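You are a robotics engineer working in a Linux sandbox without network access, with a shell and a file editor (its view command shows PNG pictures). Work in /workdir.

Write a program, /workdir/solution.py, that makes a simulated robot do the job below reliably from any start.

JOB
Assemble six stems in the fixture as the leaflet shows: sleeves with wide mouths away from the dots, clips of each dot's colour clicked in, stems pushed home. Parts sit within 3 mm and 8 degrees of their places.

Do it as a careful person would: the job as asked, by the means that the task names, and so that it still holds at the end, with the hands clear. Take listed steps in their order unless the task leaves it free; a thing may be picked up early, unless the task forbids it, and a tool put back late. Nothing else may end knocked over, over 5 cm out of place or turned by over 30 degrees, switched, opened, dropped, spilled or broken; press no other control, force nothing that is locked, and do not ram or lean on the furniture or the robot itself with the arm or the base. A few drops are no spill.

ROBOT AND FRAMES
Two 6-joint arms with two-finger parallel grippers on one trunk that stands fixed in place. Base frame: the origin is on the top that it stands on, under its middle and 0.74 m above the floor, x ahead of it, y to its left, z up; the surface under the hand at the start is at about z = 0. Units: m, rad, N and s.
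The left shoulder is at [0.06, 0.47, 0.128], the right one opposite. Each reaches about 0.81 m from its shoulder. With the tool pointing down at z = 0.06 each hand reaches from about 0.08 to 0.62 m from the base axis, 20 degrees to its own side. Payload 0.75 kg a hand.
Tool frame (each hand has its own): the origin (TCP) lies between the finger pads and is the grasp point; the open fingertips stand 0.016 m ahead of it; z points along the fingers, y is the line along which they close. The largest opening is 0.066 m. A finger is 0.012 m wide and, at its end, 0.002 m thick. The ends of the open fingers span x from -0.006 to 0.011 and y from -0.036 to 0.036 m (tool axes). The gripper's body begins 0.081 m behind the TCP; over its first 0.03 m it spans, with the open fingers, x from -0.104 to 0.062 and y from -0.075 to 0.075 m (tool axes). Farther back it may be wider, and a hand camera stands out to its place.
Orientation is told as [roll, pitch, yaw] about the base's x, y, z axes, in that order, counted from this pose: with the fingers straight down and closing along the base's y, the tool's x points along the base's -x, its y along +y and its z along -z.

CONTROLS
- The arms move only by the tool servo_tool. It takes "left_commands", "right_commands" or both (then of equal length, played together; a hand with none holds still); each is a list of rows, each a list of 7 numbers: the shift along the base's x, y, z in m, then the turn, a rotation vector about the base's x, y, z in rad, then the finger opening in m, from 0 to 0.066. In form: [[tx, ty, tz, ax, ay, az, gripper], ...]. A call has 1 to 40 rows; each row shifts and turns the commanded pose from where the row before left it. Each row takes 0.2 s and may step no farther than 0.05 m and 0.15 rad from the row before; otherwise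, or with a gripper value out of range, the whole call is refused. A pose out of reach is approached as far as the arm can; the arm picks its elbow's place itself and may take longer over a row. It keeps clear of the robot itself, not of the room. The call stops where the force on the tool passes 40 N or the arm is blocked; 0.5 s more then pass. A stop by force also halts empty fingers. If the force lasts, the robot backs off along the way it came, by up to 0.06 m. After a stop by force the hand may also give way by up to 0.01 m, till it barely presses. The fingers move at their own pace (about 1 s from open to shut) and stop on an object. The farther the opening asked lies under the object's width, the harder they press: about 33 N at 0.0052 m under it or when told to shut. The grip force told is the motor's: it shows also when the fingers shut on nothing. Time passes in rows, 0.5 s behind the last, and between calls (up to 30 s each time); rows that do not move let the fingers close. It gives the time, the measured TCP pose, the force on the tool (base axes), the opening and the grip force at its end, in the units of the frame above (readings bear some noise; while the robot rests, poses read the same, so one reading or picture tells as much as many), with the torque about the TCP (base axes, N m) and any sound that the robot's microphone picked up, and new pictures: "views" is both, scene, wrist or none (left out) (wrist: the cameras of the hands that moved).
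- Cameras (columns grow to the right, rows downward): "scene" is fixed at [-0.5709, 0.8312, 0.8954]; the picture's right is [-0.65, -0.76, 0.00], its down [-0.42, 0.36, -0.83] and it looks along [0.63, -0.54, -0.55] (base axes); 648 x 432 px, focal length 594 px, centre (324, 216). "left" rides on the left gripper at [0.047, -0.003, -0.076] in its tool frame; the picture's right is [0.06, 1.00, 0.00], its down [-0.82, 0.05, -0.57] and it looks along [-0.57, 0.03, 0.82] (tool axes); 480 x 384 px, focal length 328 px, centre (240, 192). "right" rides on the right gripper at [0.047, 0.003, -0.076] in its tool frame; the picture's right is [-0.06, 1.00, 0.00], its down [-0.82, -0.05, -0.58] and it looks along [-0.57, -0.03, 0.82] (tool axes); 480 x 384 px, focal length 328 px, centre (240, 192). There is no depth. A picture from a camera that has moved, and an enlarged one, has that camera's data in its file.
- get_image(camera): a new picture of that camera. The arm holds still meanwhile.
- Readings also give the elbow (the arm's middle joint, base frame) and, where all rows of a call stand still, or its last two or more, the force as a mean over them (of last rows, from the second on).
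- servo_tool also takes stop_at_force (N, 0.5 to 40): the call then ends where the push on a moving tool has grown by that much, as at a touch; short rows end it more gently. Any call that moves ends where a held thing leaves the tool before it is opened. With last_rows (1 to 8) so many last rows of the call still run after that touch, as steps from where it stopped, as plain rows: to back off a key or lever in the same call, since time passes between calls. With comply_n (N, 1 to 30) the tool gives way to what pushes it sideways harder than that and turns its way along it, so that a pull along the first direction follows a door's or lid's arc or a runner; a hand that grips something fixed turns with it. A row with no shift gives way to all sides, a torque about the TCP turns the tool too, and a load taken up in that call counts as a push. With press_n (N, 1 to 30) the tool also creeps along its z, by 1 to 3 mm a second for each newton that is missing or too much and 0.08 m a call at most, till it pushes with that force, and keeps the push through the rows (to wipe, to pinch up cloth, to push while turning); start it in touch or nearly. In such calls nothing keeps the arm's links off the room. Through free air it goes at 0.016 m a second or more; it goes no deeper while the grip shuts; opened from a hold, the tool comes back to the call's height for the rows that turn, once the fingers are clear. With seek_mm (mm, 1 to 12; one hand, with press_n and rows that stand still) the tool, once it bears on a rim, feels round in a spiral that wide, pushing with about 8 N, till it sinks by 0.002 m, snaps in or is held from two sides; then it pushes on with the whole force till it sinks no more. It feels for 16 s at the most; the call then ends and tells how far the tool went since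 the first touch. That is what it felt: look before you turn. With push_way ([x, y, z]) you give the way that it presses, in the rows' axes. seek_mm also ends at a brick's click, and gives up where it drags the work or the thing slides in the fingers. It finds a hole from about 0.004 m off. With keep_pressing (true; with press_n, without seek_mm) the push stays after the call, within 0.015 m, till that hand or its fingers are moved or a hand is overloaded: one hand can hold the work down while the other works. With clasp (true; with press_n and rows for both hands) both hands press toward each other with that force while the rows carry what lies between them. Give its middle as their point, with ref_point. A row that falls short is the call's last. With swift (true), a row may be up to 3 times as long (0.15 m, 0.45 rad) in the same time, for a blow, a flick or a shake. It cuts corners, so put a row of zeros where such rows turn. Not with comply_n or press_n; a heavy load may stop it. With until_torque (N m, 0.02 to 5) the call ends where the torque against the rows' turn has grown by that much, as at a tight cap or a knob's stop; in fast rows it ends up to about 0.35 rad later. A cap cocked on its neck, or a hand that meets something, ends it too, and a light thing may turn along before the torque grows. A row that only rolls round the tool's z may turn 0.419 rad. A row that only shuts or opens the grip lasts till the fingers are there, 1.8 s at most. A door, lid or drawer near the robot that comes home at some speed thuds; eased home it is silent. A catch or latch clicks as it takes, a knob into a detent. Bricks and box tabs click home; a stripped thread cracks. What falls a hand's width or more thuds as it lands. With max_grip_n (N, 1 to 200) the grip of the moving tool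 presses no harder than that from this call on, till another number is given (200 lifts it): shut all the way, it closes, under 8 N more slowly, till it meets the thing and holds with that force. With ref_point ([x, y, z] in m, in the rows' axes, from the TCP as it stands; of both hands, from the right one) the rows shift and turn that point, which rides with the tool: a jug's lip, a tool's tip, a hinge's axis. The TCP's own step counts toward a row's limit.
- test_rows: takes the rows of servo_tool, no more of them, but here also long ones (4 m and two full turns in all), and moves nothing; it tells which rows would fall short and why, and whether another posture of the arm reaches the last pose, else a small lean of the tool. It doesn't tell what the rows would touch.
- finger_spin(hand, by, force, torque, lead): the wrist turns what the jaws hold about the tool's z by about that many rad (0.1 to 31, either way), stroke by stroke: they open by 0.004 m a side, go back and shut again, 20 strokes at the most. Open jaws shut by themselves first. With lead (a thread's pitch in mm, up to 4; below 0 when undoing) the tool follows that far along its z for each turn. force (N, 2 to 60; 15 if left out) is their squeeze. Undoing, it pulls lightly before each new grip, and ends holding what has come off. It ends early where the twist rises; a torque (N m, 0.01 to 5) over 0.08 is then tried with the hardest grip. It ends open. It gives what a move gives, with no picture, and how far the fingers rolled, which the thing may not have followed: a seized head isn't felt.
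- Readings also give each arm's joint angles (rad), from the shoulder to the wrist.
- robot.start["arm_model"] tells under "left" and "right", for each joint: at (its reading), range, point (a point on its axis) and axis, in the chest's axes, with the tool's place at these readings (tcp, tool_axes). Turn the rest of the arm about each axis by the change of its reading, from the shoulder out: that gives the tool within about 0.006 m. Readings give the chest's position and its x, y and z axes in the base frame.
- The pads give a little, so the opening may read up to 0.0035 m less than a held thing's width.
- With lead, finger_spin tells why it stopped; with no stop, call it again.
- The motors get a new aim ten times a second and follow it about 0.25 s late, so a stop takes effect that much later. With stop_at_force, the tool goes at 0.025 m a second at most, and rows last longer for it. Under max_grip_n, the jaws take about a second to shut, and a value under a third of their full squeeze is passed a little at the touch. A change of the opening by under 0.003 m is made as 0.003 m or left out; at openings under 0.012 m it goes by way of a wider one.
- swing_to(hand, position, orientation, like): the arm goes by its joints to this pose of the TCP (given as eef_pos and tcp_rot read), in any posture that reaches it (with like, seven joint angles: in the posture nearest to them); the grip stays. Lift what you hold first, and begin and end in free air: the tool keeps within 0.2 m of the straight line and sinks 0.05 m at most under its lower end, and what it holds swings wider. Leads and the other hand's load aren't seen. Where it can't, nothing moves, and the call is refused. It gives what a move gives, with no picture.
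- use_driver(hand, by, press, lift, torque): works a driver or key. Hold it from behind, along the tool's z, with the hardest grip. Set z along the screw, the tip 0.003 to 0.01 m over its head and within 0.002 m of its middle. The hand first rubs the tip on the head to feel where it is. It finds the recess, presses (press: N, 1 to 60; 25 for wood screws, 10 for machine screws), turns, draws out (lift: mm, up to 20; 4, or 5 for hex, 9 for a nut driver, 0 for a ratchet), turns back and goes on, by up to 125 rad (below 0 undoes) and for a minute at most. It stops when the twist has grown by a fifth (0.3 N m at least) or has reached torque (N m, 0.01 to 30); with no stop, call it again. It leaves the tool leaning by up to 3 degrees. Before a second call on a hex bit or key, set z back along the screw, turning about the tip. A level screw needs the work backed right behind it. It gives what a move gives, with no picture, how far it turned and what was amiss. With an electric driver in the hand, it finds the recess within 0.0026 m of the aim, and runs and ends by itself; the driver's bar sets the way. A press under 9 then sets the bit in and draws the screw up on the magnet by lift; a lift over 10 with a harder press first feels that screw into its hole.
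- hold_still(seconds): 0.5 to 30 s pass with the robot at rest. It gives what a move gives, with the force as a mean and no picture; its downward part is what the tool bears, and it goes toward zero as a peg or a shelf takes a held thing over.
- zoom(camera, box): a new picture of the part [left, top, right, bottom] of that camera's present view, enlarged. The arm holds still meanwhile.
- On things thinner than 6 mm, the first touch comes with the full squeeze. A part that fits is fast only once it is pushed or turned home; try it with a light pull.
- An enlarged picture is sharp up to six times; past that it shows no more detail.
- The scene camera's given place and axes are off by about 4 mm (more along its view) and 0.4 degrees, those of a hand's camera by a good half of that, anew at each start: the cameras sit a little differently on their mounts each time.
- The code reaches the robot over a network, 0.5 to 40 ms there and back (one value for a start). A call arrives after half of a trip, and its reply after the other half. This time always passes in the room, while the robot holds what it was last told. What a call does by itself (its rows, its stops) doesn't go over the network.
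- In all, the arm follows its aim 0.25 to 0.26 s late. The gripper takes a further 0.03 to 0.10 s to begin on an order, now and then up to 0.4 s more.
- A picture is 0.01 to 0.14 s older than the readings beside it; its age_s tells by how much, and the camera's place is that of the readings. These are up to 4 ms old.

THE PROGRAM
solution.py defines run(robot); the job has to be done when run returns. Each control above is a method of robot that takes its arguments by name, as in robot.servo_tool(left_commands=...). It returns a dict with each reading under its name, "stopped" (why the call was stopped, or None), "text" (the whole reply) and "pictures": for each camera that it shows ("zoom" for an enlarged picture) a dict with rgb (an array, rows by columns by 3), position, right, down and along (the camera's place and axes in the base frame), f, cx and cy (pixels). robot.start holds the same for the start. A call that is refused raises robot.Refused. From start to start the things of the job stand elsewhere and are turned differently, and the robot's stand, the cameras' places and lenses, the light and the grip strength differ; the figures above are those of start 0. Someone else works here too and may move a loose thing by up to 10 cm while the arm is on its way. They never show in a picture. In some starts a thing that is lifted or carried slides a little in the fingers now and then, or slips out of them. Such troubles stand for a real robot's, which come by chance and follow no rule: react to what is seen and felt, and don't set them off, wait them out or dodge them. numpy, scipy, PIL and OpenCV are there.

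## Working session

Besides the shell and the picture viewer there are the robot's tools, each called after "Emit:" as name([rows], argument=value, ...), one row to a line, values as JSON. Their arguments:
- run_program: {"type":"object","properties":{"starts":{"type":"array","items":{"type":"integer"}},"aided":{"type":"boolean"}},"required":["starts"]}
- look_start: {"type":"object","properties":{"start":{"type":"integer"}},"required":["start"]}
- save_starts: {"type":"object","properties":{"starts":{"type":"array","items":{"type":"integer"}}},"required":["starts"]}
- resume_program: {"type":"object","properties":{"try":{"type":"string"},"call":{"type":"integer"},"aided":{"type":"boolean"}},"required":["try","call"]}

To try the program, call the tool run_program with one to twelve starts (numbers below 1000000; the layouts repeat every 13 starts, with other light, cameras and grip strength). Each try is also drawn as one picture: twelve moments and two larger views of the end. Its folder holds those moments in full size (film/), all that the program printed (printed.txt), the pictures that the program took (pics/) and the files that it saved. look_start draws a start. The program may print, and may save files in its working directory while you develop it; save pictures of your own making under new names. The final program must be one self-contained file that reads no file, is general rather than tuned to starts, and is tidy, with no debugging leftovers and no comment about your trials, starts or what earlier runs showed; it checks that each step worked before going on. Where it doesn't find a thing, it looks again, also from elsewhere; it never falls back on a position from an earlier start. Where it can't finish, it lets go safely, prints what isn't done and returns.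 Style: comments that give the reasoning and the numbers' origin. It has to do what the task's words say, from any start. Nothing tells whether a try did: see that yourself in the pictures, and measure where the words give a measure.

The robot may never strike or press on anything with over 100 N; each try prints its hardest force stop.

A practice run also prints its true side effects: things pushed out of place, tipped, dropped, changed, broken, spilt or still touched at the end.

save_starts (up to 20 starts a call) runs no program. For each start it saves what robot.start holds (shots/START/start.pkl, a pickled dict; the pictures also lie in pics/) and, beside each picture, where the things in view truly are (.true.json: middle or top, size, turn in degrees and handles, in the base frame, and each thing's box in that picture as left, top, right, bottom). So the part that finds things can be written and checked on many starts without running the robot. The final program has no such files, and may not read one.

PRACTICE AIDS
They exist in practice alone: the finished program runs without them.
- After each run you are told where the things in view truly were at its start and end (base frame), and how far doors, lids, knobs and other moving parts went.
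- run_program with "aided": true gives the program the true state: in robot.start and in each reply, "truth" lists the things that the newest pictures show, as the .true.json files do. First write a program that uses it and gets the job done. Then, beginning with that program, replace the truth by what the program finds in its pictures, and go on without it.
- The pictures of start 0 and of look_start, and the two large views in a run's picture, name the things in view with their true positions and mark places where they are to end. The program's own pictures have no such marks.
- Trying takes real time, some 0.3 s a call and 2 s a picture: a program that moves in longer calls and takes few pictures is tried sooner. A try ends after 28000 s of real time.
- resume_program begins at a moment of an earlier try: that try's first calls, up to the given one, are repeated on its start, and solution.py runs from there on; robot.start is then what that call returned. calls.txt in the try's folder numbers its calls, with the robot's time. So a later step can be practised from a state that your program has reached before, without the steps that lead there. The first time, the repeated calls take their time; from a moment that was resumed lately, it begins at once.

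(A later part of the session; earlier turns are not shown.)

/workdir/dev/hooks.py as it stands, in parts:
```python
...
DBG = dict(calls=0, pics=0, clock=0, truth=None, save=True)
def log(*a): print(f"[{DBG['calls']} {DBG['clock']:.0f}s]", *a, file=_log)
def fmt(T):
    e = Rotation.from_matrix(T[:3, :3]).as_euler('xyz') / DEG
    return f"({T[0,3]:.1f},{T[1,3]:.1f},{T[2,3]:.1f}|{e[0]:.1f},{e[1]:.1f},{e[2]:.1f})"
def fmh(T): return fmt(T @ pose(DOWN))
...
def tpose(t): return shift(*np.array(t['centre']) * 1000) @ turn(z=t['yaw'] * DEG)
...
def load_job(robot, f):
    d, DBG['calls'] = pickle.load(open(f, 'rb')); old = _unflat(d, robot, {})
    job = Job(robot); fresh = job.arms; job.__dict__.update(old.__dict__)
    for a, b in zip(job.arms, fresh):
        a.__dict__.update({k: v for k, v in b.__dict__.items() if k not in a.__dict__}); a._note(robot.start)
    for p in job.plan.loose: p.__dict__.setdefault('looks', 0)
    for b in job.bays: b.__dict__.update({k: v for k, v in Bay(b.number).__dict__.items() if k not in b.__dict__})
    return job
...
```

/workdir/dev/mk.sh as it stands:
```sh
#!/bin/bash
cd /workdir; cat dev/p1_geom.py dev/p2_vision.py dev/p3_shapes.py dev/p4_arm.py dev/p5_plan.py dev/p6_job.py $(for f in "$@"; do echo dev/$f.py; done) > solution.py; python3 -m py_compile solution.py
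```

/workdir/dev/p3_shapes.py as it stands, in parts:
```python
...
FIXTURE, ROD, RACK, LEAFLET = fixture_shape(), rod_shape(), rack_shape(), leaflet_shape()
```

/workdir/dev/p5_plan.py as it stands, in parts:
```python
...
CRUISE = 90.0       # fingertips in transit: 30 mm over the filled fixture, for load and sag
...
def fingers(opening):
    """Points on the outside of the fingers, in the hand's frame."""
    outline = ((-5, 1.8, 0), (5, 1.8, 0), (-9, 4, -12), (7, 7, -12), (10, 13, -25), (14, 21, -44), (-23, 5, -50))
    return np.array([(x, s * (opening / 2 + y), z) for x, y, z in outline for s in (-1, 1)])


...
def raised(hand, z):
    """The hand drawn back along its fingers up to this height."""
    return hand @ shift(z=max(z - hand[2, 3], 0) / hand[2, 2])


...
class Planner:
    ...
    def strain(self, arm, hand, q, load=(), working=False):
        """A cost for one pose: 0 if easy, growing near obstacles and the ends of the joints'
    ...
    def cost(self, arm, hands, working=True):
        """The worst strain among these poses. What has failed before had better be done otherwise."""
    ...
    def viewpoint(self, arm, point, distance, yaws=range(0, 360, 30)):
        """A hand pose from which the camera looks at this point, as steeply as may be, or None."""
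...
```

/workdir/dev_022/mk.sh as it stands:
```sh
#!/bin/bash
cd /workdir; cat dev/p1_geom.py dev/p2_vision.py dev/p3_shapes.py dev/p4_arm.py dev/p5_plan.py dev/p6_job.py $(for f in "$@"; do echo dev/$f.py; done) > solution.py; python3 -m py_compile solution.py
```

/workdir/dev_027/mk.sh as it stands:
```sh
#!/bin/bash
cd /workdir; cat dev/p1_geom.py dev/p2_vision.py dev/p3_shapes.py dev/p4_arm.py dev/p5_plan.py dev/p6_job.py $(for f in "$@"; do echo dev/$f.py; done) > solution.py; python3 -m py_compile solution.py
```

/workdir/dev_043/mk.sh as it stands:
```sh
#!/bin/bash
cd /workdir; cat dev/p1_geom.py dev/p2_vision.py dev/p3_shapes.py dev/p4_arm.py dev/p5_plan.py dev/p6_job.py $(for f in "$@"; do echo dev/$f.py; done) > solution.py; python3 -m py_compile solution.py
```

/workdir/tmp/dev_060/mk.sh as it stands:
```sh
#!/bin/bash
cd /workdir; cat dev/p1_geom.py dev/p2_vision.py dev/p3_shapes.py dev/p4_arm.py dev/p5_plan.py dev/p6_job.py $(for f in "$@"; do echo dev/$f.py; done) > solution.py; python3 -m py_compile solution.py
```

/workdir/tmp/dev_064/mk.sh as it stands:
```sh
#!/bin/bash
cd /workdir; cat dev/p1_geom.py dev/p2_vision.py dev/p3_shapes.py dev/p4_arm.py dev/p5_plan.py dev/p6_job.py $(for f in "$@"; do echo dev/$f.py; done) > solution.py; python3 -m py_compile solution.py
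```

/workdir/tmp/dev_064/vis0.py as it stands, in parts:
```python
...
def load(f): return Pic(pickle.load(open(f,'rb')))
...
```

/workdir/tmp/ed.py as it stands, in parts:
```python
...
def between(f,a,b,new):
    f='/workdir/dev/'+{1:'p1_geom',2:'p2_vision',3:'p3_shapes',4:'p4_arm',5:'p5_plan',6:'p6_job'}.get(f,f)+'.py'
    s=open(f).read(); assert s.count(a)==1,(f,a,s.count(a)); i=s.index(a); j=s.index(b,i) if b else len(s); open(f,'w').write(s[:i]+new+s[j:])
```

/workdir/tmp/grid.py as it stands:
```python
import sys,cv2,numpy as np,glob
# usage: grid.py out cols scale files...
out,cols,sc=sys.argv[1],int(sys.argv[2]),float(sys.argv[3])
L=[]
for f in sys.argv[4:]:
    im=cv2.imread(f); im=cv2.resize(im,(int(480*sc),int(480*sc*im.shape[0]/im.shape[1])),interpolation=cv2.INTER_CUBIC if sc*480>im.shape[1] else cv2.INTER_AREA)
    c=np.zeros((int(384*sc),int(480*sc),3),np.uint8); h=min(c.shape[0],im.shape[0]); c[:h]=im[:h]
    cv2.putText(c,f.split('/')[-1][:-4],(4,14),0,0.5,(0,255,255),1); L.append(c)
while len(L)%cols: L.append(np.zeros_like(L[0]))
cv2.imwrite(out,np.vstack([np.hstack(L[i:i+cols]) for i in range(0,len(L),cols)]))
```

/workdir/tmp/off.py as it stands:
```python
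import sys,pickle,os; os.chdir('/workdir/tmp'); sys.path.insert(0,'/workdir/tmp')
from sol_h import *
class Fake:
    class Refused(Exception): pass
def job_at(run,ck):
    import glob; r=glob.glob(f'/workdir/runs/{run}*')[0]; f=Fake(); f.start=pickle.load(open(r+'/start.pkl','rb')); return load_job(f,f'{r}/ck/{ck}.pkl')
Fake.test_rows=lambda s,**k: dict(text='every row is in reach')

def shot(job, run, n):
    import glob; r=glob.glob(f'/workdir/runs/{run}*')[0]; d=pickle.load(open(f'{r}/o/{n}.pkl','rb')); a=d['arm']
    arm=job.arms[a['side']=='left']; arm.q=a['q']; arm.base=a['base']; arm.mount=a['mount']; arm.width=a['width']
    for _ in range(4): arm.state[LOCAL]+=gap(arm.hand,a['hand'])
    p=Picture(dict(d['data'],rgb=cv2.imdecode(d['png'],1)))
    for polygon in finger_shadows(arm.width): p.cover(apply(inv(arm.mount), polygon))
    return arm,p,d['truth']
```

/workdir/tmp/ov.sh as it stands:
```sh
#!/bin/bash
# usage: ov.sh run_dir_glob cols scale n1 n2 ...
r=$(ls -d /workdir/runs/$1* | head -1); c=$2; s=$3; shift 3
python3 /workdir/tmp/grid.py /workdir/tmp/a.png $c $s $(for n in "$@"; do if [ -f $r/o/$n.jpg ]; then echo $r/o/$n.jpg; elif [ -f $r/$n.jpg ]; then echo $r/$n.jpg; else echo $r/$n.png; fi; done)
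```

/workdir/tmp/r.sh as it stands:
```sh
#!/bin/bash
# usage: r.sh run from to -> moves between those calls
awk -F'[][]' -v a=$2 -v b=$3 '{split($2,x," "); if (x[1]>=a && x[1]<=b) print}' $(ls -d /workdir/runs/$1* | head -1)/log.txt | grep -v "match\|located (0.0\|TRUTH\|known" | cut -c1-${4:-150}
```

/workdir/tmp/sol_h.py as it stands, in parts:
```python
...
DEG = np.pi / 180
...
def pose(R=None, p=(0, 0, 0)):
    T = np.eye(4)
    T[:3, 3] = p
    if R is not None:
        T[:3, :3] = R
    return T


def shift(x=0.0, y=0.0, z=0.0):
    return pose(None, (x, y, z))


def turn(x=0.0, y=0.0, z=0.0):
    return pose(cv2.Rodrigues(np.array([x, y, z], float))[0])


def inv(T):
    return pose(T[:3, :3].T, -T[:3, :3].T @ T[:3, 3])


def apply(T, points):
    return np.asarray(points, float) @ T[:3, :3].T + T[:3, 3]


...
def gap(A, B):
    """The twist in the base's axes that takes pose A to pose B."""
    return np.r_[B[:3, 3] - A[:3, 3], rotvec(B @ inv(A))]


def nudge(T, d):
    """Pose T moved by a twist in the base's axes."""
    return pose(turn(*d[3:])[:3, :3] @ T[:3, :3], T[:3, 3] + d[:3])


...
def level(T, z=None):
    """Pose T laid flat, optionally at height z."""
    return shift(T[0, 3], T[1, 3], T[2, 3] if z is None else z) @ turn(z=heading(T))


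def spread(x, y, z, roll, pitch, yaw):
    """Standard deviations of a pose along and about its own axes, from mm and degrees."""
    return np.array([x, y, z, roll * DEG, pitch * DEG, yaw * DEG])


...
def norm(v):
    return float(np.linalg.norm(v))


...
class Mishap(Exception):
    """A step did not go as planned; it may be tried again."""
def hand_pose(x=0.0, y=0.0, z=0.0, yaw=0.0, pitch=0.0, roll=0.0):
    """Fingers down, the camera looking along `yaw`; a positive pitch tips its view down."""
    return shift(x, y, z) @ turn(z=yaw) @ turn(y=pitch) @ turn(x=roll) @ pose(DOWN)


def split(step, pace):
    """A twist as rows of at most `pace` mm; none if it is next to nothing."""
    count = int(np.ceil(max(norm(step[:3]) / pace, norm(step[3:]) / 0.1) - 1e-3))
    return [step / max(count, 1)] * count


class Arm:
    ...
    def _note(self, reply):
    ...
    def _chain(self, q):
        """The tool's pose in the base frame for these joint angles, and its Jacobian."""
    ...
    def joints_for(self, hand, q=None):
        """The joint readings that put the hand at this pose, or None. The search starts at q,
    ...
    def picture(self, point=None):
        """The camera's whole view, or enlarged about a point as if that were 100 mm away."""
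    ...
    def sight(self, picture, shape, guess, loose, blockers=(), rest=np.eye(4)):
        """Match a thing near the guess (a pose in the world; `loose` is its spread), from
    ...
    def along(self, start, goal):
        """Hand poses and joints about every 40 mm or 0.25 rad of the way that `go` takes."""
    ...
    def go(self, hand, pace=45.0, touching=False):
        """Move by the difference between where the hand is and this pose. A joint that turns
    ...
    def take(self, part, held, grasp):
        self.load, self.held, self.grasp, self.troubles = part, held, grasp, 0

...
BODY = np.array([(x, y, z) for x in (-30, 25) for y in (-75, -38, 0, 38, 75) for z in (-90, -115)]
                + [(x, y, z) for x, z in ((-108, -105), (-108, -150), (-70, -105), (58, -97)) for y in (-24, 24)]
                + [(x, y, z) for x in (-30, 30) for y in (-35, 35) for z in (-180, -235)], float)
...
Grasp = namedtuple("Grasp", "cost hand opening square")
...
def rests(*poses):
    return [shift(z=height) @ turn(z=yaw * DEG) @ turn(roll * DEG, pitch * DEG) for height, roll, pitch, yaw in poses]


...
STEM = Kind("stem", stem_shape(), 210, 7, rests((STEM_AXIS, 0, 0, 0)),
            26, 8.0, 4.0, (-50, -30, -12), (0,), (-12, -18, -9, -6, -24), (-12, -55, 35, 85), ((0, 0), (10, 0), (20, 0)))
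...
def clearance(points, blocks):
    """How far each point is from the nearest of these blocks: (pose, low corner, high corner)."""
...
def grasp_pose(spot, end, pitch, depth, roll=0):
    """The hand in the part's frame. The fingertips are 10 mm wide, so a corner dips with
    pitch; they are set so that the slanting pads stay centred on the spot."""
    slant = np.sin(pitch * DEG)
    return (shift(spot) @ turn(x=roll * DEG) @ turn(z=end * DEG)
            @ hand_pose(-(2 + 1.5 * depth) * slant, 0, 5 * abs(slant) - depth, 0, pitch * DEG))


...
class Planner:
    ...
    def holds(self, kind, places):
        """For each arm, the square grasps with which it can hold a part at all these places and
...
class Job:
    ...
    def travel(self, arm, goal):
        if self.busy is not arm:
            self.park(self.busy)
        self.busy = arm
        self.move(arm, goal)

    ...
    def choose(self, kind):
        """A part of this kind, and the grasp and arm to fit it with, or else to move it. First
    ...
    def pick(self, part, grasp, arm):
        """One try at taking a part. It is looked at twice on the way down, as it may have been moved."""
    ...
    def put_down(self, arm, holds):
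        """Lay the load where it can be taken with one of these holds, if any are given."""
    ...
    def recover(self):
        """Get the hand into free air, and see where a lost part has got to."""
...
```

View /workdir/tmp/a.png

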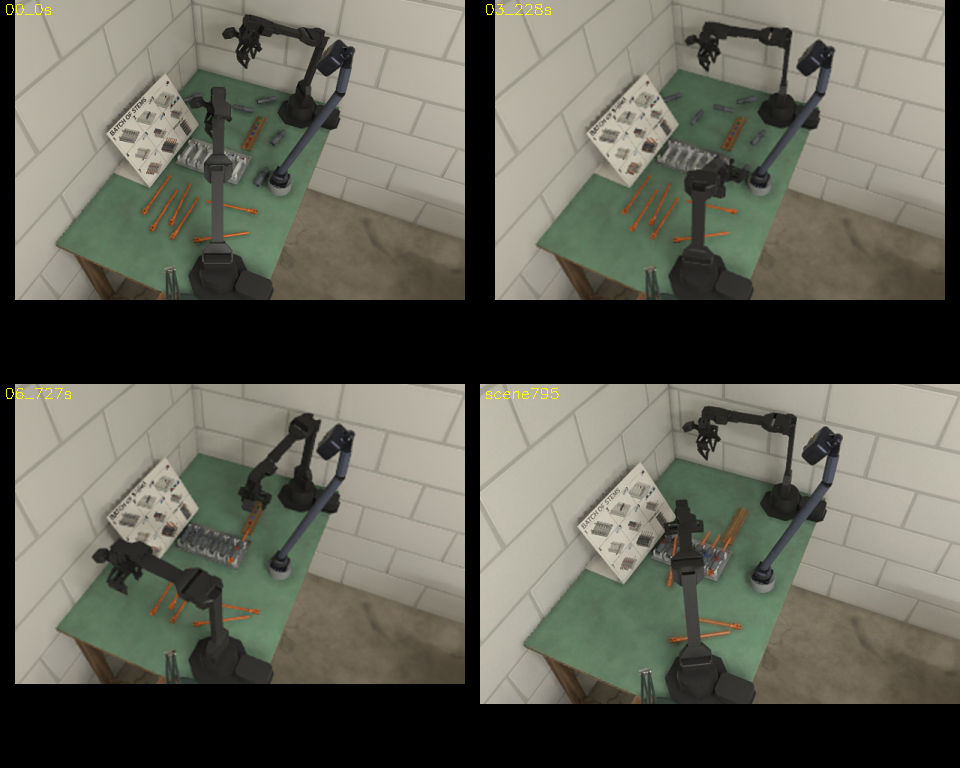

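```bash
cd /workdir; tmp/ov.sh 065_start240 2 1.0 scene888 scene935 scene969 scene1001 && echo ok;  tmp/r.sh 065_start240 888 960 150 | grep "^\[[0-9]* [0-9]*s\]   [lr] \|MISHAP" | cut -c1-120
```

```text
ok
[889 1429s]   l 3 [ 0.2  0.3 13.3] g66  -> [343.   74.2 115.3] F [-0.7, -0.2, -3.2] w65.9 
[890 1432s]   l 9 [-49.  -72.9 -29.7] g66  -> [294.    2.7  95.3] F [-1.9, 9.0, -0.1] w65.9 
[892 1450s]   l 17 [118.5 425.5 126.5] g66  -> [411.8 421.7 225.8] F [-6.5, -0.2, -3.4] w65.9 
[893 1454s]   r 17 [ -93.1  417.6 -132.3] g66  -> [320.6  -1.5 101.1] F [-5.2, -10.9, -2.0] w65.9 
[895 1473s]   r 4 [ 8.7 -3.2 -4.5] g66  -> [329.2  -2.2  86.6] F [5.5, 9.5, -0.7] w65.9 
[897 1474s]   r 4 [-5.9  4.4 27.8] g66  -> [326.1  -2.9 108.8] F [-0.1, 1.1, -3.9] w65.9 
[898 1478s]   r 17 [  89.  -418.6  103.7] g66  -> [ 412.7 -416.4  232. ] F [-6.4, 0.8, -3.2] w65.9 
[899 1482s]   l 17 [-115.3 -424.8 -131.5] g66  -> [298.3   3.9  91.4] F [-2.4, 9.6, 0.4] w65.9 
[901 1502s]   l 17 [113.9 425.4 130.3] g66  -> [410.5 420.3 224.1] F [-8.0, 0.1, -3.0] w65.9 
[902 1506s]   r 17 [ -94.3  418.4 -127.2] g66  -> [315.8  -1.3 101.7] F [-4.0, -9.7, -2.0] w65.9 
[904 1525s]   r 4 [ 5.8 -2.4 -8.4] g66  -> [326.2  -1.8  83.8] F [6.2, 11.2, -0.2] w65.9 
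[906 1526s]   r 4 [-4.8  3.1 28.8] g66  -> [320.4  -1.7 107.2] F [-0.6, 0.2, -3.4] w65.9 
[907 1530s]   r 17 [  94.7 -419.8  105.2] g66  -> [ 412.  -417.5  230.3] F [-6.0, -0.3, -4.0] w65.9 
[908 1534s]   l 17 [-117.4 -423.5 -131.1] g66  -> [293.4   2.6  88.1] F [-3.4, 9.3, -0.1] w65.9 
[910 1552s]   l 6 [31.7 -2.8 18.5] g66  -> [324.5  -0.8 107.1] F [-6.3, 10.4, -1.9] w65.9 
[912 1573s]   l 16 [ 83.8 425.9 115.4] g66  -> [409.5 422.  227.7] F [-6.3, 0.6, -4.1] w65.9 
[913 1577s]   r 17 [ -85.8  420.2 -123.9] g66  -> [328.4   1.2 103.2] F [-6.2, -11.4, -2.3] w65.9 
[915 1600s]   r 17 [  86.6 -421.5  122.4] g66  -> [ 412.8 -416.   229.3] F [-6.5, -0.2, -4.0] w65.9 
[916 1604s]   l 17 [ -95.7 -428.3 -127.3] g66  -> [315.3  -1.5  96.2] F [-4.9, 9.3, 0.1] w65.9 
[918 1626s]   l 17 [ 96.2 428.5 126. ] g66  -> [410.  420.9 225.8] F [-6.8, 0.8, -3.3] w65.9 
[919 1630s]   r 16 [ -82.   411.7 -120.8] g66  -> [333.3  -8.6 104.6] F [-5.9, -8.7, -1.4] w65.9 
[921 1649s]   r 4 [  5.6  -0.5 -17.7] g66  -> [339.9  -6.4  92.7] F [0.9, 1.4, 3.5] w65.9 
[923 1650s]   r 5 [ 6.5  2.2 26.5] g66  -> [343.6  -5.9 113.7] F [-8.2, -8.8, -1.8] w65.9 
[925 1669s]   r 16 [  66.4 -413.1  118.5] g66  -> [ 413.9 -415.4  230.2] F [0.4, 0.8, -2.7] w65.9 
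[926 1673s]   l 16 [ -83.7 -427.4 -120.7] g66  -> [327.7  -1.  101.2] F [-7.1, 11.0, -1.8] w65.9 
[928 1691s]   l 4 [  2.6  -1.1 -20.4] g66  -> [333.1  -2.8  83.2] F [0.6, 0.3, 1.7] w65.9 
[930 1693s]   l 4 [-0.9 -2.   0.8] g42  -> [331.9  -4.8  72.6] F [6.3, -10.4, 0.0] w42.0 
[931 1694s]   l 4 [  0.1   2.  -21.7] g42  -> [333.2  -2.6  64.9] F [1.6, -1.8, 2.9] w42.0 
[932 1695s]   l 4 [ 0.3 -1.7 -9.9] g42  -> [332.8  -4.1  53.9] F [-1.6, 4.3, 1.8] w42.0 
[933 1696s]   l 1 [0. 0. 0.] g0 {'max_grip_n': 200} -> [334.3  -3.6  53. ] F [2.4, -4.6, 5.9] w24.5 
[934 1698s]   l 1 [0. 0. 0.] g42 {'max_grip_n': 200} -> [333.   -4.2  52.8] F [0.5, 0.9, 1.3] w41.4 
[934 1698s] MISHAP the fingers did not close on the sleeve
[936 1699s]   l 5 [-7.2 -5.4 72.6] g42  -> [323.8  -8.3 108.8] F [0.3, 1.1, -4.0] w41.6 
[937 1703s]   l 17 [ 88.1 435.9 100.7] g66  -> [407.7 424.1 228.1] F [-7.1, 0.6, -3.5] w65.5 
[938 1707s]   r 17 [ -92.1  418.3 -132.7] g66  -> [318.5   0.7  99.5] F [-5.0, -8.1, -0.6] w65.9 
[940 1729s]   r 16 [-116.1   13.9   88.2] g66  -> [206.   13.7 176.8] F [-0.3, -0.9, -4.3] w65.9 
[942 1732s]   r 5 [ 48.9  -4.4 -41.8] g66  -> [253.3  12.4 150.9] F [0.7, 0.3, 1.9] w65.9 
[944 1766s]   r 15 [ 159.  -429.9   78.8] g66  -> [ 409.7 -418.7  227.8] F [-6.6, 0.5, -3.4] w65.9 
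[945 1770s]   l 17 [-106.9 -428.7 -132.4] g66  -> [304.    0.5  90.2] F [-3.2, 9.4, -1.5] w65.5 
[947 1787s]   l 5 [14.6 -0.  14.4] g66  -> [316.8  -1.8 105.6] F [-4.8, 10.2, -1.6] w65.5 
[949 1805s]   l 7 [ 5.8 79.3 89.6] g66  -> [323.2  75.  195.4] F [-6.9, 11.0, -4.0] w65.5 
[951 1808s]   l 12 [ 45.3 -40.5 -40.8] g66  -> [371.5  34.9 157.6] F [-3.3, 5.3, 0.4] w65.5 
[953 1841s]   l 13 [-72.9 -33.8 -46.5] g66  -> [297.5   2.1 100.1] F [3.3, -12.2, -0.4] w65.5 
[955 1860s]   l 17 [115.7 424.  114.1] g66  -> [409.6 421.8 224.8] F [-7.1, 0.5, -3.5] w65.5 
[956 1864s]   r 17 [ -92.1  413.5 -121.7] g66  -> [319.5  -8.8 103.6] F [-3.0, -8.0, -0.4] w65.9 
[958 1885s]   r 16 [-117.2   24.6   71.5] g66  -> [205.1  18.1 175.2] F [-4.0, -11.1, -2.4] w65.9 
[960 1890s]   r 8 [ 125.4 -133.5    9.9] g66  -> [ 331.5 -114.1  179.6] F [6.8, 6.5, 0.3] w65.9 
```

View /workdir/tmp/a.png

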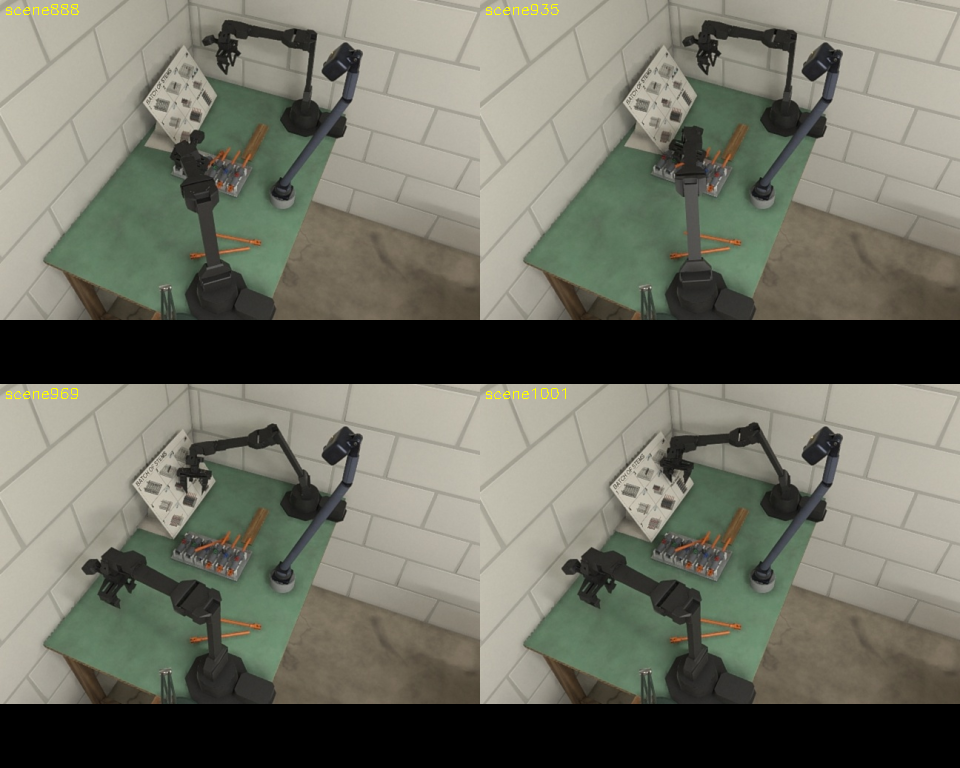

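```bash
cd /workdir; tmp/r.sh 065_start240 796 853 150 | grep -v "located\|held\|CHOSE\|STEP\|CHECK" | grep -v " [lr] [1-5] " | cut -c1-120; tmp/ov.sh 065_start240 4 0.6 799 801 803 805 808 811 851 857 && echo ok
```

```text
[797 1305s]   go (16.2,4.0,98.8|0.2,-11.9,-59.7) off [ 0.1 -0.1  0.1]
[798 1307s]   l 6 [-52.8  61.4  57.5] g66  -> [281.3  61.4 172.9] F [3.6, -5.0, -0.3] w65.9 
[798 1307s]   go (-32.2,66.7,150.7|0.0,0.0,-60.0) off [ 2.6 -3.2  2.5]
[800 1310s]   l 6 [ 91.3 -11.  -69.1] g66  -> [367.1  54.3 109.7] F [-4.8, 7.2, -0.7] w65.9 
[800 1310s]   go (53.5,55.5,90.0|0.0,-0.1,-64.8) off [ 0.6  0.7 -0.4]
[802 1312s]   go (59.8,18.8,90.0|0.8,-13.8,-71.7) off [ 0.7 -0.9 -3.6]
[804 1314s]   go (62.0,16.2,89.7|-0.2,-8.3,-70.8) off [-0.9  1.4  0.9]
[806 1317s]   l 14 [ 37.2 409.1 109.8] g66  -> [408.3 421.9 225.7] F [-4.2, -0.7, -3.9] w65.9 
[806 1317s]   go (88.3,426.6,200.8|0.1,-0.3,0.5) off [ 2.7 -1.7  8. ]
[807 1321s]   r 15 [ -39.1  429.9 -116.5] g66  -> [375.    9.6 104.4] F [-6.7, -10.1, -0.4] w65.9 
[807 1321s]   go (63.1,11.9,90.0|-0.2,11.4,-72.4) off [-1.6 -2.4 -9.1]
[809 1325s]   r 15 [  39.1 -430.8  128.5] g66  -> [ 416.1 -414.6  230.3] F [-0.3, 0.1, -3.6] w65.9 
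[809 1325s]   go (91.5,-425.0,201.0|-0.1,-0.0,0.4) off [5.9 3.9 9.2]
[810 1328s]   l 14 [ -37.4 -396.8 -116.5] g66  -> [370.9  30.4 106.8] F [-6.2, 7.7, -0.9] w65.9 
[810 1328s]   go (58.3,27.0,90.0|-0.1,-17.1,-71.3) off [-2.7 -0.4 -6.7]
[812 1330s]   go (59.0,23.8,89.9|0.1,-11.4,-71.7) off [ 2.1  2.  -0.8]
[814 1331s]   go (60.5,21.1,77.2|0.0,-9.3,-71.3) off [ 0.9  0.9 -0. ]
[815 1332s]   go (60.8,20.0,70.3|0.0,-9.3,-71.3) off [-1.  -1.5  0.6]
[816 1333s]   go (60.0,18.2,68.9|0.3,-9.7,-71.2) off [ 0.  -0.1 -0.5]
[820 1336s]   felt (60.6,16.5,56.9|0.3,-9.6,-71.1)
[822 1339s]   l 8 [-8.5 44.9 10.5] g0  -> [359.7  60.2  77.7] F [7.2, -8.3, -1.4] w7.8 
[822 1339s]   go (48.1,59.9,55.9|0.3,-9.9,-71.1) off [-2.2 -0.5  0.3]
[823 1340s]   go (45.9,59.5,72.2|0.4,-9.4,-71.7) off [ 1.5 -0.3 -1.1]
[824 1342s]   go (46.0,65.5,90.0|0.3,-9.9,-71.1) off [2.4 1.8 0.9]
[825 1344s]   l 7 [ -1.6 136.5  -4.4] g0  -> [359.8 205.3 113.2] F [6.1, -6.1, -0.7] w7.8 
[825 1344s]   go (47.8,208.9,90.0|0.0,-0.6,-70.8) off [-0.2  0.3  4.5]
[826 1346s]   l 7 [  0.8  -2.7 -87.7] g0  -> [361.9 204.4  34.6] F [1.1, -1.0, 3.4] w7.8 
[826 1346s]   go (48.1,208.1,15.8|0.0,-0.6,-70.8) off [ 0.1 -0.8  0.4]
[827 1347s]   go (48.2,207.9,4.3|0.0,-0.6,-70.8) off [-0.2 -0.5 -0. ]
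[828 1348s]   go (48.2,207.9,-0.7|0.0,-0.6,-70.8) off [ 0.5 -0.8  1.9]
[829 1349s]   go (48.2,207.9,-3.7|-0.0,-0.5,-70.8) off [ 1.9 -0.9  4.7]
[833 1353s]   go (50.8,207.8,31.4|0.7,-0.9,-70.5) off [ 0.2  0.9 -1.3]
[834 1355s]   go (49.9,209.1,90.0|0.8,-0.7,-70.2) off [ 2.7 -1.5 -0.9]
[835 1361s]   l 27 [ 10.2 -46.7  -9.2] g66  -> [378.2 157.5 106.4] F [-6.1, 7.3, -0.9] w65.7 
[835 1361s]   go (66.0,156.7,90.0|0.0,-12.0,109.2) off [ 2.   0.3 -0.8]
[837 1363s]   go (62.1,172.0,31.9|0.0,-12.0,109.7) off [-1.3 -1.4  3.2]
[839 1364s]   go (61.2,174.8,18.2|0.0,-12.0,109.8) off [-0.1  0.6 -0.5]
[840 1366s]   go (60.7,176.2,11.3|0.0,-12.0,109.8) off [-0.   0.5 -0.9]
[841 1366s]   go (60.6,177.1,8.5|0.1,-11.9,109.6) off [ 0.  -0.3  1. ]
[846 1370s]   felt (59.7,178.4,0.4|0.2,-11.8,109.5)
[848 1372s]   go (59.3,179.1,16.5|0.3,-12.0,109.5) off [-0.4  0.1 -1.8]
[849 1374s]   l 7 [  5.6 -20.   75.6] g0  -> [381.9 160.2 107.4] F [0.0, 1.0, -3.4] w7.8 
[849 1374s]   go (66.4,160.5,90.0|0.0,-12.0,109.8) off [ 5.8 -1.3 -0.2]
[850 1381s]   l 29 [ -45.9 -102.2    2.8] g0  -> [337.7  56.3 111.7] F [6.5, -8.4, 0.6] w7.8 
[850 1381s]   go (25.1,55.5,90.9|0.0,-12.0,-89.8) off [-0.5  1.3 -1.9]
[852 1384s]   l 8 [  5.3 199.1 -26.4] g0  -> [340.8 253.6  98.1] F [5.5, -3.7, -1.5] w7.8 
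[852 1384s]   go (21.4,251.6,62.8|-0.3,-18.6,-89.9) off [ 1.3  0.3 11.9]
[853 1386s]   go (21.6,236.6,32.8|-0.3,-18.6,-89.9) off [-0.5  1.1 -2.4]
ok
```

View /workdir/tmp/a.png

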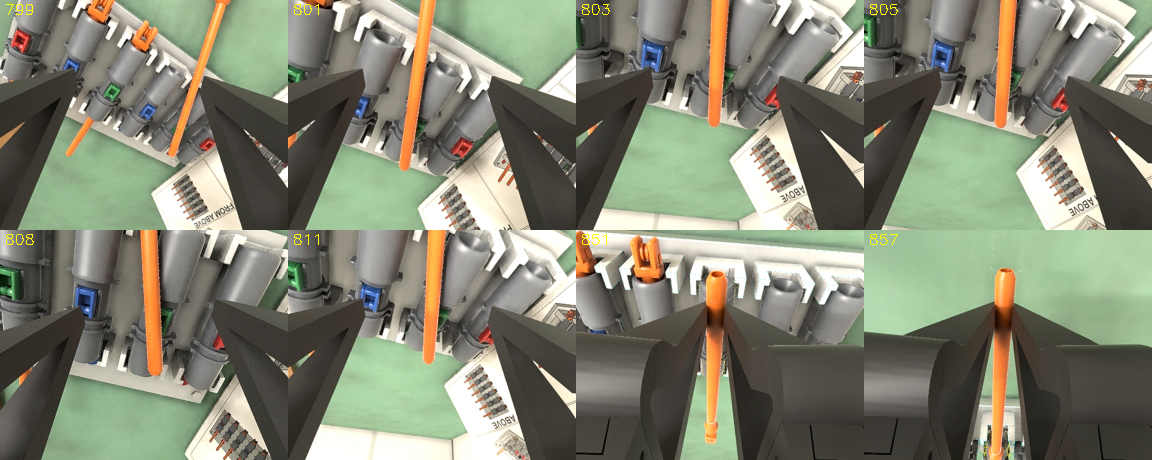

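```bash
cd /workdir/tmp; cat > t66.py <<'EOF'
from off import *
job=job_at('064_start240','stem2'); arm=job.arms[1]
f=open('/workdir/runs/065_start240/raw.pkl','rb'); R={}
try:
    while 1: n,k,r=pickle.load(f); R[n]=(k,r)
except EOFError: pass
arm._note(R[849][1]); print(fmh(arm.hand), arm.q)
tool=arm._chain(arm.q)[0]; H=inv(arm.base@tool)@arm.hand
held=inv(grasp_pose(-50,0,-12,4))
for i,row in enumerate(R[850][0]['left_commands']):
    tool=nudge(tool,np.r_[np.array(row[:3])*1000,row[3:6]]); h=arm.base@tool@H
    ends=apply(h@held,[(108,0,0),(60,0,0),(-108,0,0)])
    if i%2==0: print(i,fmh(h),ends[0].round(),clearance(ends,job.plan.room[:1]).min().round(),clearance(apply(h,BODY),job.plan.room[:1]).min().round())
print(job.plan.room[0][0][:3,3],R[850][1]['left_joint angles'])
EOF
python3 t66.py; grep -n "def leaflet_shape" -A7 ../dev/p3_shapes.py; python3 - <<'EOF'
import json,glob
f=sorted(glob.glob('/workdir/shots/*/pics/*scene*.true.json'))[0]
d=json.load(open(f)); 
for t in (d if isinstance(d,list) else d.get('things',d)):
    if 'leaf' in str(t): print(t)
EOF
```

```text
(72.3,159.2,90.2|-0.2,-11.7,110.1) [0.76 0.46 1.33 0.02 1.51 2.7 ]
0 (69.7,161.0,86.1|0.2,-12.1,109.6) [ 17. 308.  89.] 125.0 110.0
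2 (66.8,152.1,86.5|1.6,-8.8,94.1) [ 55. 308.  81.] 142.0 116.0
4 (63.9,143.1,86.9|1.7,-5.4,78.9) [ 93. 296.  72.] 120.0 124.0
6 (60.8,134.1,87.3|0.5,-2.4,63.7) [129. 273.  64.] 84.0 126.0
8 (57.6,125.2,87.9|-1.7,-0.1,48.6) [160. 240.  58.] 54.0 133.0
10 (54.4,116.2,88.4|-4.7,1.2,33.4) [183. 198.  56.] 31.0 123.0
12 (51.0,107.3,89.1|-7.9,1.2,18.1) [198. 151.  57.] 17.0 119.0
14 (47.5,98.5,89.7|-11.0,-0.1,3.0) [201. 101.  61.] 14.0 122.0
16 (44.0,89.8,90.4|-13.6,-2.6,-11.9) [194.  51.  69.] 23.0 120.0
18 (40.4,81.2,91.0|-15.1,-6.0,-26.7) [176.   4.  79.] 42.0 126.0
20 (36.8,72.7,91.7|-15.5,-10.0,-41.5) [148. -37.  90.] 70.0 139.0
22 (33.3,64.3,92.3|-14.4,-14.2,-56.5) [113. -70. 102.] 105.0 138.0
24 (29.8,56.0,92.9|-11.8,-18.0,-71.8) [ 72. -93. 113.] 145.0 140.0
26 (26.4,47.8,93.5|-7.7,-21.0,-87.6) [  29. -106.  121.] 179.0 142.0
28 (26.4,47.8,93.5|-7.7,-21.0,-87.6) [  29. -106.  121.] 179.0 142.0
[178.97  15.8    0.2 ] [0.897, 0.428, 0.0, 1.382, 0.222, 1.206, -0.688]
146:def leaflet_shape():
147-    """The origin is the middle of its foot; it leans back by 30 degrees."""
148-    shape = Shape()
149-    shape.chain([(0, 210, 0), (151, 210, 263), (151, -210, 263), (0, -210, 0)], [40] * 4)
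150-    return shape
151-
152-
153-def finger_shape(opening):
```

```bash
cd /workdir; cat > tmp/leaf.py <<'EOF'
import sys,glob,cv2,numpy as np
# displacement of the leaflet between first and last film frame
for r in sorted(sum((glob.glob(f'/workdir/runs/{a}*') for a in sys.argv[1:]),[])):
    fs=sorted(glob.glob(r+'/film/*.png'))
    if len(fs)<2: continue
    a,b=(cv2.imread(f,0) for f in (fs[0],fs[-1]))
    h,w=a.shape; m=np.zeros_like(a); m[int(.2*h):int(.68*h),int(.15*w):int(.42*w)]=255
    m&=(cv2.blur(a,(9,9))>np.percentile(a,80)).astype(np.uint8)*255
    p=cv2.goodFeaturesToTrack(a,40,0.05,4,mask=m)
    if p is None: print(r[-12:],'nofeat'); continue
    q,st,e=cv2.calcOpticalFlowPyrLK(a,b,p,None,winSize=(9,9),maxLevel=2)
    d=np.linalg.norm(q-p,axis=2)[:,0]
    print(r.split('/')[-1][:3]+':'+r.split('start')[-1],f'{np.percentile(d,35):.1f}',end=' | ')
EOF
python3 tmp/leaf.py 04[2-9] 05 06; ls runs/064_start241/film
```

```text
042:104 8.8 | 042:105 0.1 | 042:106 0.0 | 042:107 0.0 | 042:109 0.0 | 042:111 0.0 | 043:113 0.0 | 043:114 0.0 | 043:115 0.1 | 043:116 11.1 | 043:117 0.0 | 043:118 0.0 | 043:119 0.0 | 043:120 0.1 | 043:121 0.0 | 043:122 0.0 | 043:123 0.0 | 043:125 0.0 | 044:125 15.0 | 045:126 0.1 | 045:127 0.0 | 045:128 0.0 | 045:129 0.0 | 045:130 0.0 | 045:131 0.0 | 045:132 0.0 | 045:133 0.0 | 045:134 0.0 | 045:135 0.0 | 045:136 0.0 | 045_start137 nofeat
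046:133 0.1 | 047:134 0.0 | 048:134 0.0 | 049:138 0.0 | 049:140 0.0 | 049:141 0.0 | 049:142 1.1 | 049:143 0.0 | 049:144 24.9 | 049_start145 nofeat
049:146 0.2 | 049:147 0.0 | 049:148 0.0 | 049:149 0.0 | 049:150 0.0 | 050_start145 nofeat
051_start145 nofeat
052_start145 nofeat
053_start145 nofeat
054:141 0.0 | 054:143 0.0 | 054:151 0.0 | 054:152 0.2 | 054:153 0.1 | 054:154 0.0 | 054:155 0.0 | 054:157 0.1 | 054:158 0.0 | 054:159 0.0 | 054:160 0.0 | 054:161 0.0 | 055:160 0.0 | 056:208 0.0 | 056:209 0.1 | 056_start210 nofeat
056_start211 nofeat
056:212 0.0 | 056:213 0.0 | 056:214 0.0 | 056:215 0.0 | 056:216 0.0 | 056:217 0.0 | 056:218 0.0 | 056:219 0.2 | 057:216 0.0 | 058:134 0.1 | 058_start137 nofeat
058:138 0.1 | 058:4 0.1 | 058:7 0.1 | 058:8 0.1 | 059:134 0.0 | 059:138 0.0 | 059:4 0.0 | 059:8 0.0 | 060:220 0.1 | 060:221 0.0 | 060:222 59.9 | 060:223 0.0 | 060:224 0.0 | 060:225 0.1 | 060:226 0.0 | 060:227 0.1 | 060:228 0.0 | 060:229 0.0 | 060:231 0.0 | 060:232 0.0 | 061:220 0.1 | 062:220 0.0 | 063:220 0.0 | 064:233 0.0 | 064:234 0.0 | 064:235 31.1 | 064:236 0.0 | 064:237 0.0 | 064:238 0.0 | 064_start239 nofeat
064:240 10.4 | 064:241 0.0 | 064:242 0.0 | 064:243 0.0 | 064:244 0.0 | 065:240 90.2 | 00_0s.png
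01_41s.png
02_94s.png
03_156s.png
04_222s.png
05_309s.png
06_471s.png
07_646s.png
08_838s.png
09_985s.png
10_1151s.png
11_1261s.png
```

```bash
cd /workdir; fs=""; for r in 060_start222 064_start235 049_start144 043_start116 042_start104 064_start239; do fs="$fs $(ls runs/$r/film/*.png | sed -n '1p;$p')"; done; python3 tmp/grid.py tmp/a.png 4 0.62 $fs && echo ok
```

```text
ok
```

View /workdir/tmp/a.png

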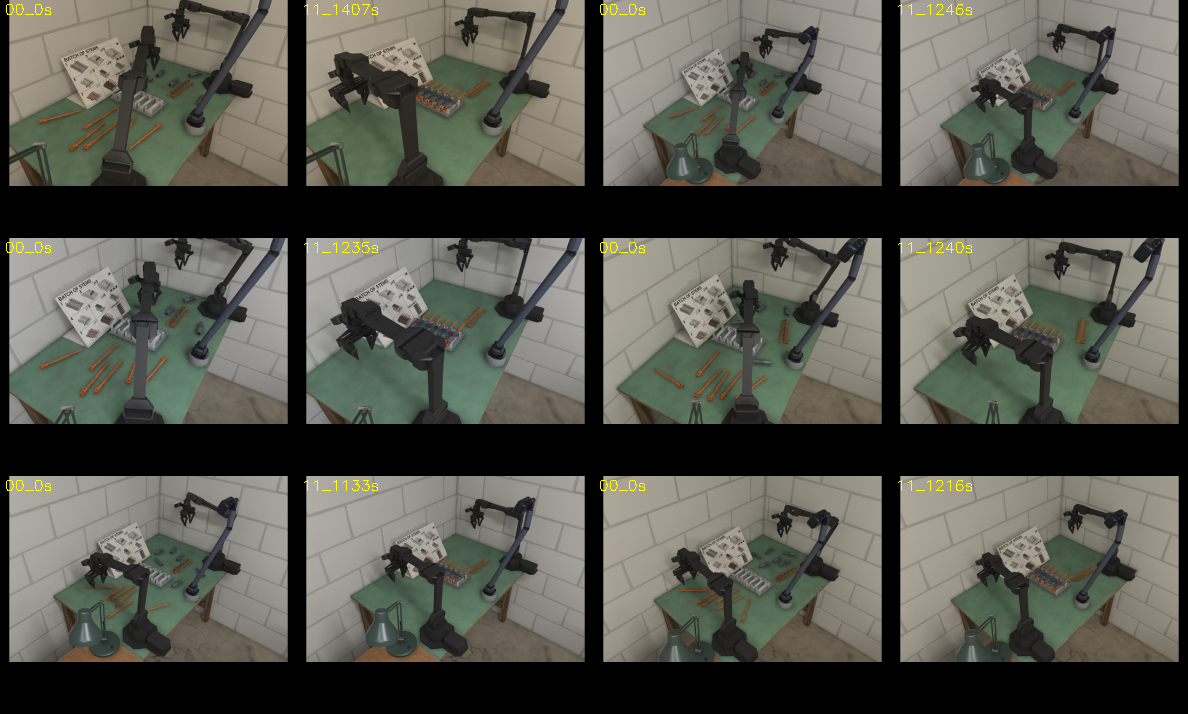

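```bash
cd /workdir/tmp; cat > t67.py <<'EOF'
from off import *
job=job_at('064_start240','stem2')
for n in (836,838):
    arm,p,tr=shot(job,'065_start240',n)
    ts=[(arm.base@tpose(t),t['tilt']) for t in tr if 'stem' in t['name']]
    print([(fmt(t),k) for t,k in ts if t[1,3]>100])
    T=min((t for t,k in ts),key=lambda t:norm(t[:2,3]-(44,230)))
    for dx in (-7,0,7):
      for end in (0,180):
        for roll in (0,90):
            s=arm.sight(p,STEM.shape,level(T,0)@shift(dx)@turn(z=end*DEG),spread(7,7,.3,.5,.3,4),(),STEM.rests[0]@turn(roll*DEG))
            print(n,dx,end,roll,fmt(s.pose),round(s.score,2),round(s.merit))
EOF
python3 t67.py
```

```text
[('(-188.7,312.3,5.3|0.1,0.3,-146.5)', 1), ('(-203.1,241.2,5.1|-0.0,-0.3,11.5)', 1), ('(36.7,258.3,7.4|0.3,-0.1,-69.5)', 90)]
836 -7 0 0 (34.1,255.5,5.5|-0.0,0.0,-70.1) 0.48 58
836 -7 0 90 (33.1,253.0,5.5|90.0,-0.1,-70.2) 0.6 82
836 -7 180 0 (32.2,258.3,5.5|-0.1,-0.1,109.3) 0.54 67
836 -7 180 90 (32.6,257.0,5.5|89.9,-0.2,109.3) 0.64 92
836 0 0 0 (32.6,257.5,5.5|-0.0,-0.1,-71.3) 0.48 59
836 0 0 90 (32.8,257.2,5.5|90.0,-0.0,-70.4) 0.63 91
836 0 180 0 (33.3,255.1,5.4|-0.0,0.1,109.4) 0.53 64
836 0 180 90 (33.9,253.3,5.5|89.8,0.0,109.4) 0.61 86
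836 7 0 0 (32.1,259.0,5.4|-0.0,-0.1,-70.7) 0.6 89
836 7 0 90 (32.9,256.8,5.5|90.0,0.0,-70.5) 0.63 90
836 7 180 0 (35.9,248.6,5.6|0.0,-0.4,109.8) 0.56 63
836 7 180 90 (35.2,249.9,5.5|89.9,-0.2,109.3) 0.61 81
[('(-188.7,312.3,5.3|0.1,0.3,-146.5)', 1), ('(-203.1,241.2,5.1|-0.0,-0.3,11.5)', 1), ('(36.7,258.3,7.4|0.3,-0.1,-69.5)', 90)]
838 -7 0 0 (33.1,254.8,5.5|0.0,-0.0,-71.8) 0.4 39
838 -7 0 90 (37.0,247.9,5.5|90.1,-0.0,-70.0) 0.39 34
838 -7 180 0 (31.9,260.3,5.6|0.1,-0.3,110.0) 0.49 53
838 -7 180 90 (31.1,261.4,5.5|90.0,-0.2,109.3) 0.6 77
838 0 0 0 (33.3,256.6,5.5|-0.0,-0.1,-71.2) 0.46 53
838 0 0 90 (32.8,257.5,5.5|89.9,0.1,-70.6) 0.58 74
838 0 180 0 (33.8,257.1,5.5|-0.0,0.1,109.7) 0.45 46
838 0 180 90 (32.7,256.9,5.5|89.9,0.0,109.3) 0.58 73
838 7 0 0 (33.4,258.2,5.5|-0.0,0.1,-70.6) 0.45 49
838 7 0 90 (32.8,257.7,5.5|89.9,0.1,-70.4) 0.6 78
838 7 180 0 (35.9,251.6,5.6|-0.0,-0.1,109.8) 0.42 41
838 7 180 90 (39.4,243.5,5.5|89.9,-0.1,109.1) 0.47 41
```

```bash
cd /workdir; cat > tmp/e.py <<'EOF'
import sys; sys.path.insert(0,'/workdir/tmp')
from ed import *
between(5, '        def free(a, b, leeway=0):', None, '''        def berth(hand):
            return clearance(apply(hand, np.vstack([BODY, fingers(66), *load])), self.room).min()

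        def free(a, b, margin, leeway=0):
            return all(q is not None and (self.strain(arm, hand, q, load) < np.inf and berth(hand) > margin
                                          or norm(gap(hand, goal)[:3]) < 1 or norm(gap(hand, a)[:3]) < leeway)
                       for hand, q in arm.along(a, b))

        inward = -np.sign(arm.pivots[0, 1])
        vias = [arm.base @ shift(*arm.pivots[0, :2]) @ turn(z=inward * swing * DEG) @ hand_pose(radius, 0, z, yaw * DEG)
                for swing, radius, z, yaw in product((15, 35, 55, 70), (260, 340, 420), (CRUISE, 180), range(-150, 151, 50))]
        vias.sort(key=lambda via: sum(norm(d[:3]) + 60 * norm(d[3:]) for d in (gap(start, via), gap(via, goal))))
        # The leaflet slides at a touch and a stem may droop, so it gets a wide berth where it can.
        # Out of a tight spot the first 100 mm can't be free, but they lead towards the open.
        for margin, leeway in ((min(35, berth(start), berth(goal)) - 5, 0), (0, 0), (0, 100)):
            if free(start, goal, margin):
                return [start, goal]
            for via in vias:
                if (self.strain(arm, via, arm.joints_for(via), load) < np.inf
                        and free(start, via, margin, leeway) and free(via, goal, margin)):
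                    return [start, via, goal]
        raise Mishap(f"the {arm.side} arm finds no free way")
''')
EOF
python3 tmp/e.py; tail -c 300 dev/p5_plan.py | od -c | tail -2; cat > dev/x26.py <<'EOF'
def main(robot):
    job = load_job(robot, '/workdir/runs/065_start240/ck/stem3.pkl')
    arm = job.busy = job.arms[1]; arm.load = None; arm.opening = 66.0; DBG['calls'] = 834
    job.plan.loose = []
    T = shift(33, 257, 5.5) @ turn(z=-70.5 * DEG)
    def shoot():
        p = arm.picture(); arm.sight(p, ROD, T, spread(3, 3, 1, 1, 1, 1))
    for yaw, d, dist in ((-90, 0, 300), (-30, 20, 300), (0, -30, 300), (30, 0, 380), (90, 30, 300), (-120, -30, 380), (15, 0, 240), (-60, 0, 380)):
        h = job.plan.viewpoint(arm, np.array([33 + d, 257 + d, 0.]), dist, yaws=[yaw])
        if h is not None: job.travel(arm, h); shoot()
    for end in (0, 180):
        for spot, pitch in ((-50, -12), (-30, -6), (-12, 0)):
            h = raised(T @ turn(z=end * DEG) @ grasp_pose(spot, 0, pitch, 4), 90)
            if job.plan.cost(arm, [h]) < np.inf: job.travel(arm, h); shoot()
    arm.go(shift(z=5) @ arm.hand)
EOF
dev/mk.sh hooks x26
```

```text
0000440       f   r   e   e       w   a   y   "   )  \n
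0000454
```

Emit:
resume_program(try="065_start240", call=834, aided=true)

```text
start 240: the program ran to its end; ended at 1382 s after 30 calls; force stops 0; side effects: none; picture: runs/066_start240/film.png
truly, at the start (base frame, m): large grey sleeve middle [0.097, -0.259, 0.013], turned -104.0 degrees; thick orange stem middle [0.121, 0.318, 0.006], turned -147.0 degrees; large grey sleeve middle [0.241, -0.484, 0.013], turned 41.0 degrees; thick orange stem middle [0.143, 0.177, 0.006], turned 8.0 degrees; large grey sleeve middle [0.084, -0.012, 0.013], turned -95.0 degrees; thick orange stem middle [0.29, 0.297, 0.006], turned -91.0 degrees; large grey sleeve middle [0.327, -0.377, 0.013], turned 5.0 degrees; thick orange stem middle [0.34, 0.246, 0.006], turned -83.0 degrees; large grey sleeve middle [0.6, -0.348, 0.013], turned 52.0 degrees; thick orange stem middle [0.385, 0.297, 0.006], turned -89.0 degrees; large grey sleeve middle [0.419, -0.268, 0.013], turned 85.0 degrees; thick orange stem middle [0.453, 0.244, 0.006], turned -90.0 degrees; leaflet middle [0.587, 0.012, 0.133], turned -92.0 degrees; clip board middle [0.215, -0.249, 0.008], turned -88.0 degrees
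truly, at the end (base frame, m): large grey sleeve middle [0.435, 0.002, 0.043], turned -90.0 degrees; thick orange stem middle [0.121, 0.318, 0.006], turned -147.0 degrees; large grey sleeve middle [0.292, -0.066, 0.051], turned -86.0 degrees; thick orange stem middle [0.106, 0.247, 0.006], turned 11.0 degrees; large grey sleeve middle [0.194, 0.001, 0.043], turned -90.0 degrees; thick orange stem middle [0.29, -0.015, 0.044], turned -85.0 degrees; large grey sleeve middle [0.388, 0.001, 0.043], turned -90.0 degrees; thick orange stem middle [0.34, 0.084, 0.039], turned -53.0 degrees; large grey sleeve middle [0.243, 0.002, 0.043], turned -91.0 degrees; thick orange stem middle [0.243, -0.03, 0.04], turned -91.0 degrees; large grey sleeve middle [0.34, 0.001, 0.043], turned -90.0 degrees; thick orange stem middle [0.195, -0.031, 0.04], turned -90.0 degrees; leaflet middle [0.587, 0.012, 0.133], turned -92.0 degrees; clip board middle [0.215, -0.249, 0.008], turned -88.0 degrees
```

```bash
cd /workdir; wc -l runs/065_start240/calls.txt; sed -n '1,3p;660,665p;845,852p' runs/065_start240/calls.txt | cut -c1-150; head -3 runs/066_start240/log.txt | cut -c1-150
```

```text
1080 runs/065_start240/calls.txt
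1 2.4 s servo_tool
2 5.9 s servo_tool
3 6.0 s get_image
660 1086.1 s servo_tool
661 1087.9 s servo_tool
662 1090.6 s servo_tool
663 1091.8 s servo_tool
664 1093.9 s servo_tool
665 1093.9 s get_image
845 1350.1 s servo_tool
846 1350.8 s servo_tool
847 1351.8 s servo_tool
848 1353.3 s servo_tool
849 1354.9 s servo_tool
850 1360.8 s servo_tool
851 1360.9 s get_image
852 1362.7 s servo_tool
[835 1337s]   l 4 [ 3.9  3.5 31.1] g66  -> [371.4  22.4  92.6] F [-0.3, -1.0, -3.5] w65.9 
[835 1337s]   go (60.1,20.6,90.0|0.5,-10.1,-71.3) off [ -2.4   1.2 -19.4]
[836 1340s]   l 12 [-44.5 311.2  91. ] g66  -> [331.  326.5 204.6] F [5.0, -5.0, 1.9] w65.9 
```

```bash
cd /workdir; cat > dev/x26.py <<'EOF'
def main(robot):
    job = load_job(robot, '/workdir/runs/064_start240/ck/stem2.pkl')
    arm = job.busy = job.arms[1]; DBG['calls'] = 662
    part = min((p for p in job.plan.loose if p.kind is STEM), key=lambda p: norm(p.pose[:2, 3] - (-26, 295)))
    job.plan.loose.remove(part)
    arm.take(part, inv(grasp_pose(-50, 0, -12, 4)), Grasp(0, None, 26, True))
    arm.origin = hand_pose(-24, 360, 90); arm.opening = 0.0
    job.holds['stem'] = job.plan.holds(STEM, [level(job.bays[2].sleeve) @ shift(-198)])
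    job.recover()
    while not arm.load: job.pick(*job.choose(STEM))
    job.put_down(arm, job.holds['stem'])
    T = job.plan.loose[-1].pose; log('AT', fmt(T))
    def shoot():
        p = arm.picture(); arm.sight(p, ROD, T, spread(3, 3, 1, 1, 1, 1))
    arm.opening = 66.0
    for yaw, d, dist in ((-90, 0, 300), (-30, 20, 300), (0, -30, 300), (30, 0, 380), (90, 30, 300), (-120, -30, 380), (15, 0, 240), (-60, 0, 380), (60, 0, 300), (120, 0, 300), (0, 40, 300)):
        h = job.plan.viewpoint(arm, T[:3, 3] + (d, d, 0), dist, yaws=[yaw])
        if h is not None: job.travel(arm, h); shoot()
    for end in (0, 180):
        for spot, pitch in ((-50, -12), (-30, -6), (-12, 0)):
            h = raised(T @ turn(z=end * DEG) @ grasp_pose(spot, 0, pitch, 4), 90)
            if job.plan.cost(arm, [h]) < np.inf: job.travel(arm, h); shoot()
    arm.go(shift(z=5) @ arm.hand)
EOF
dev/mk.sh hooks x26
```

```text
(no output)
```

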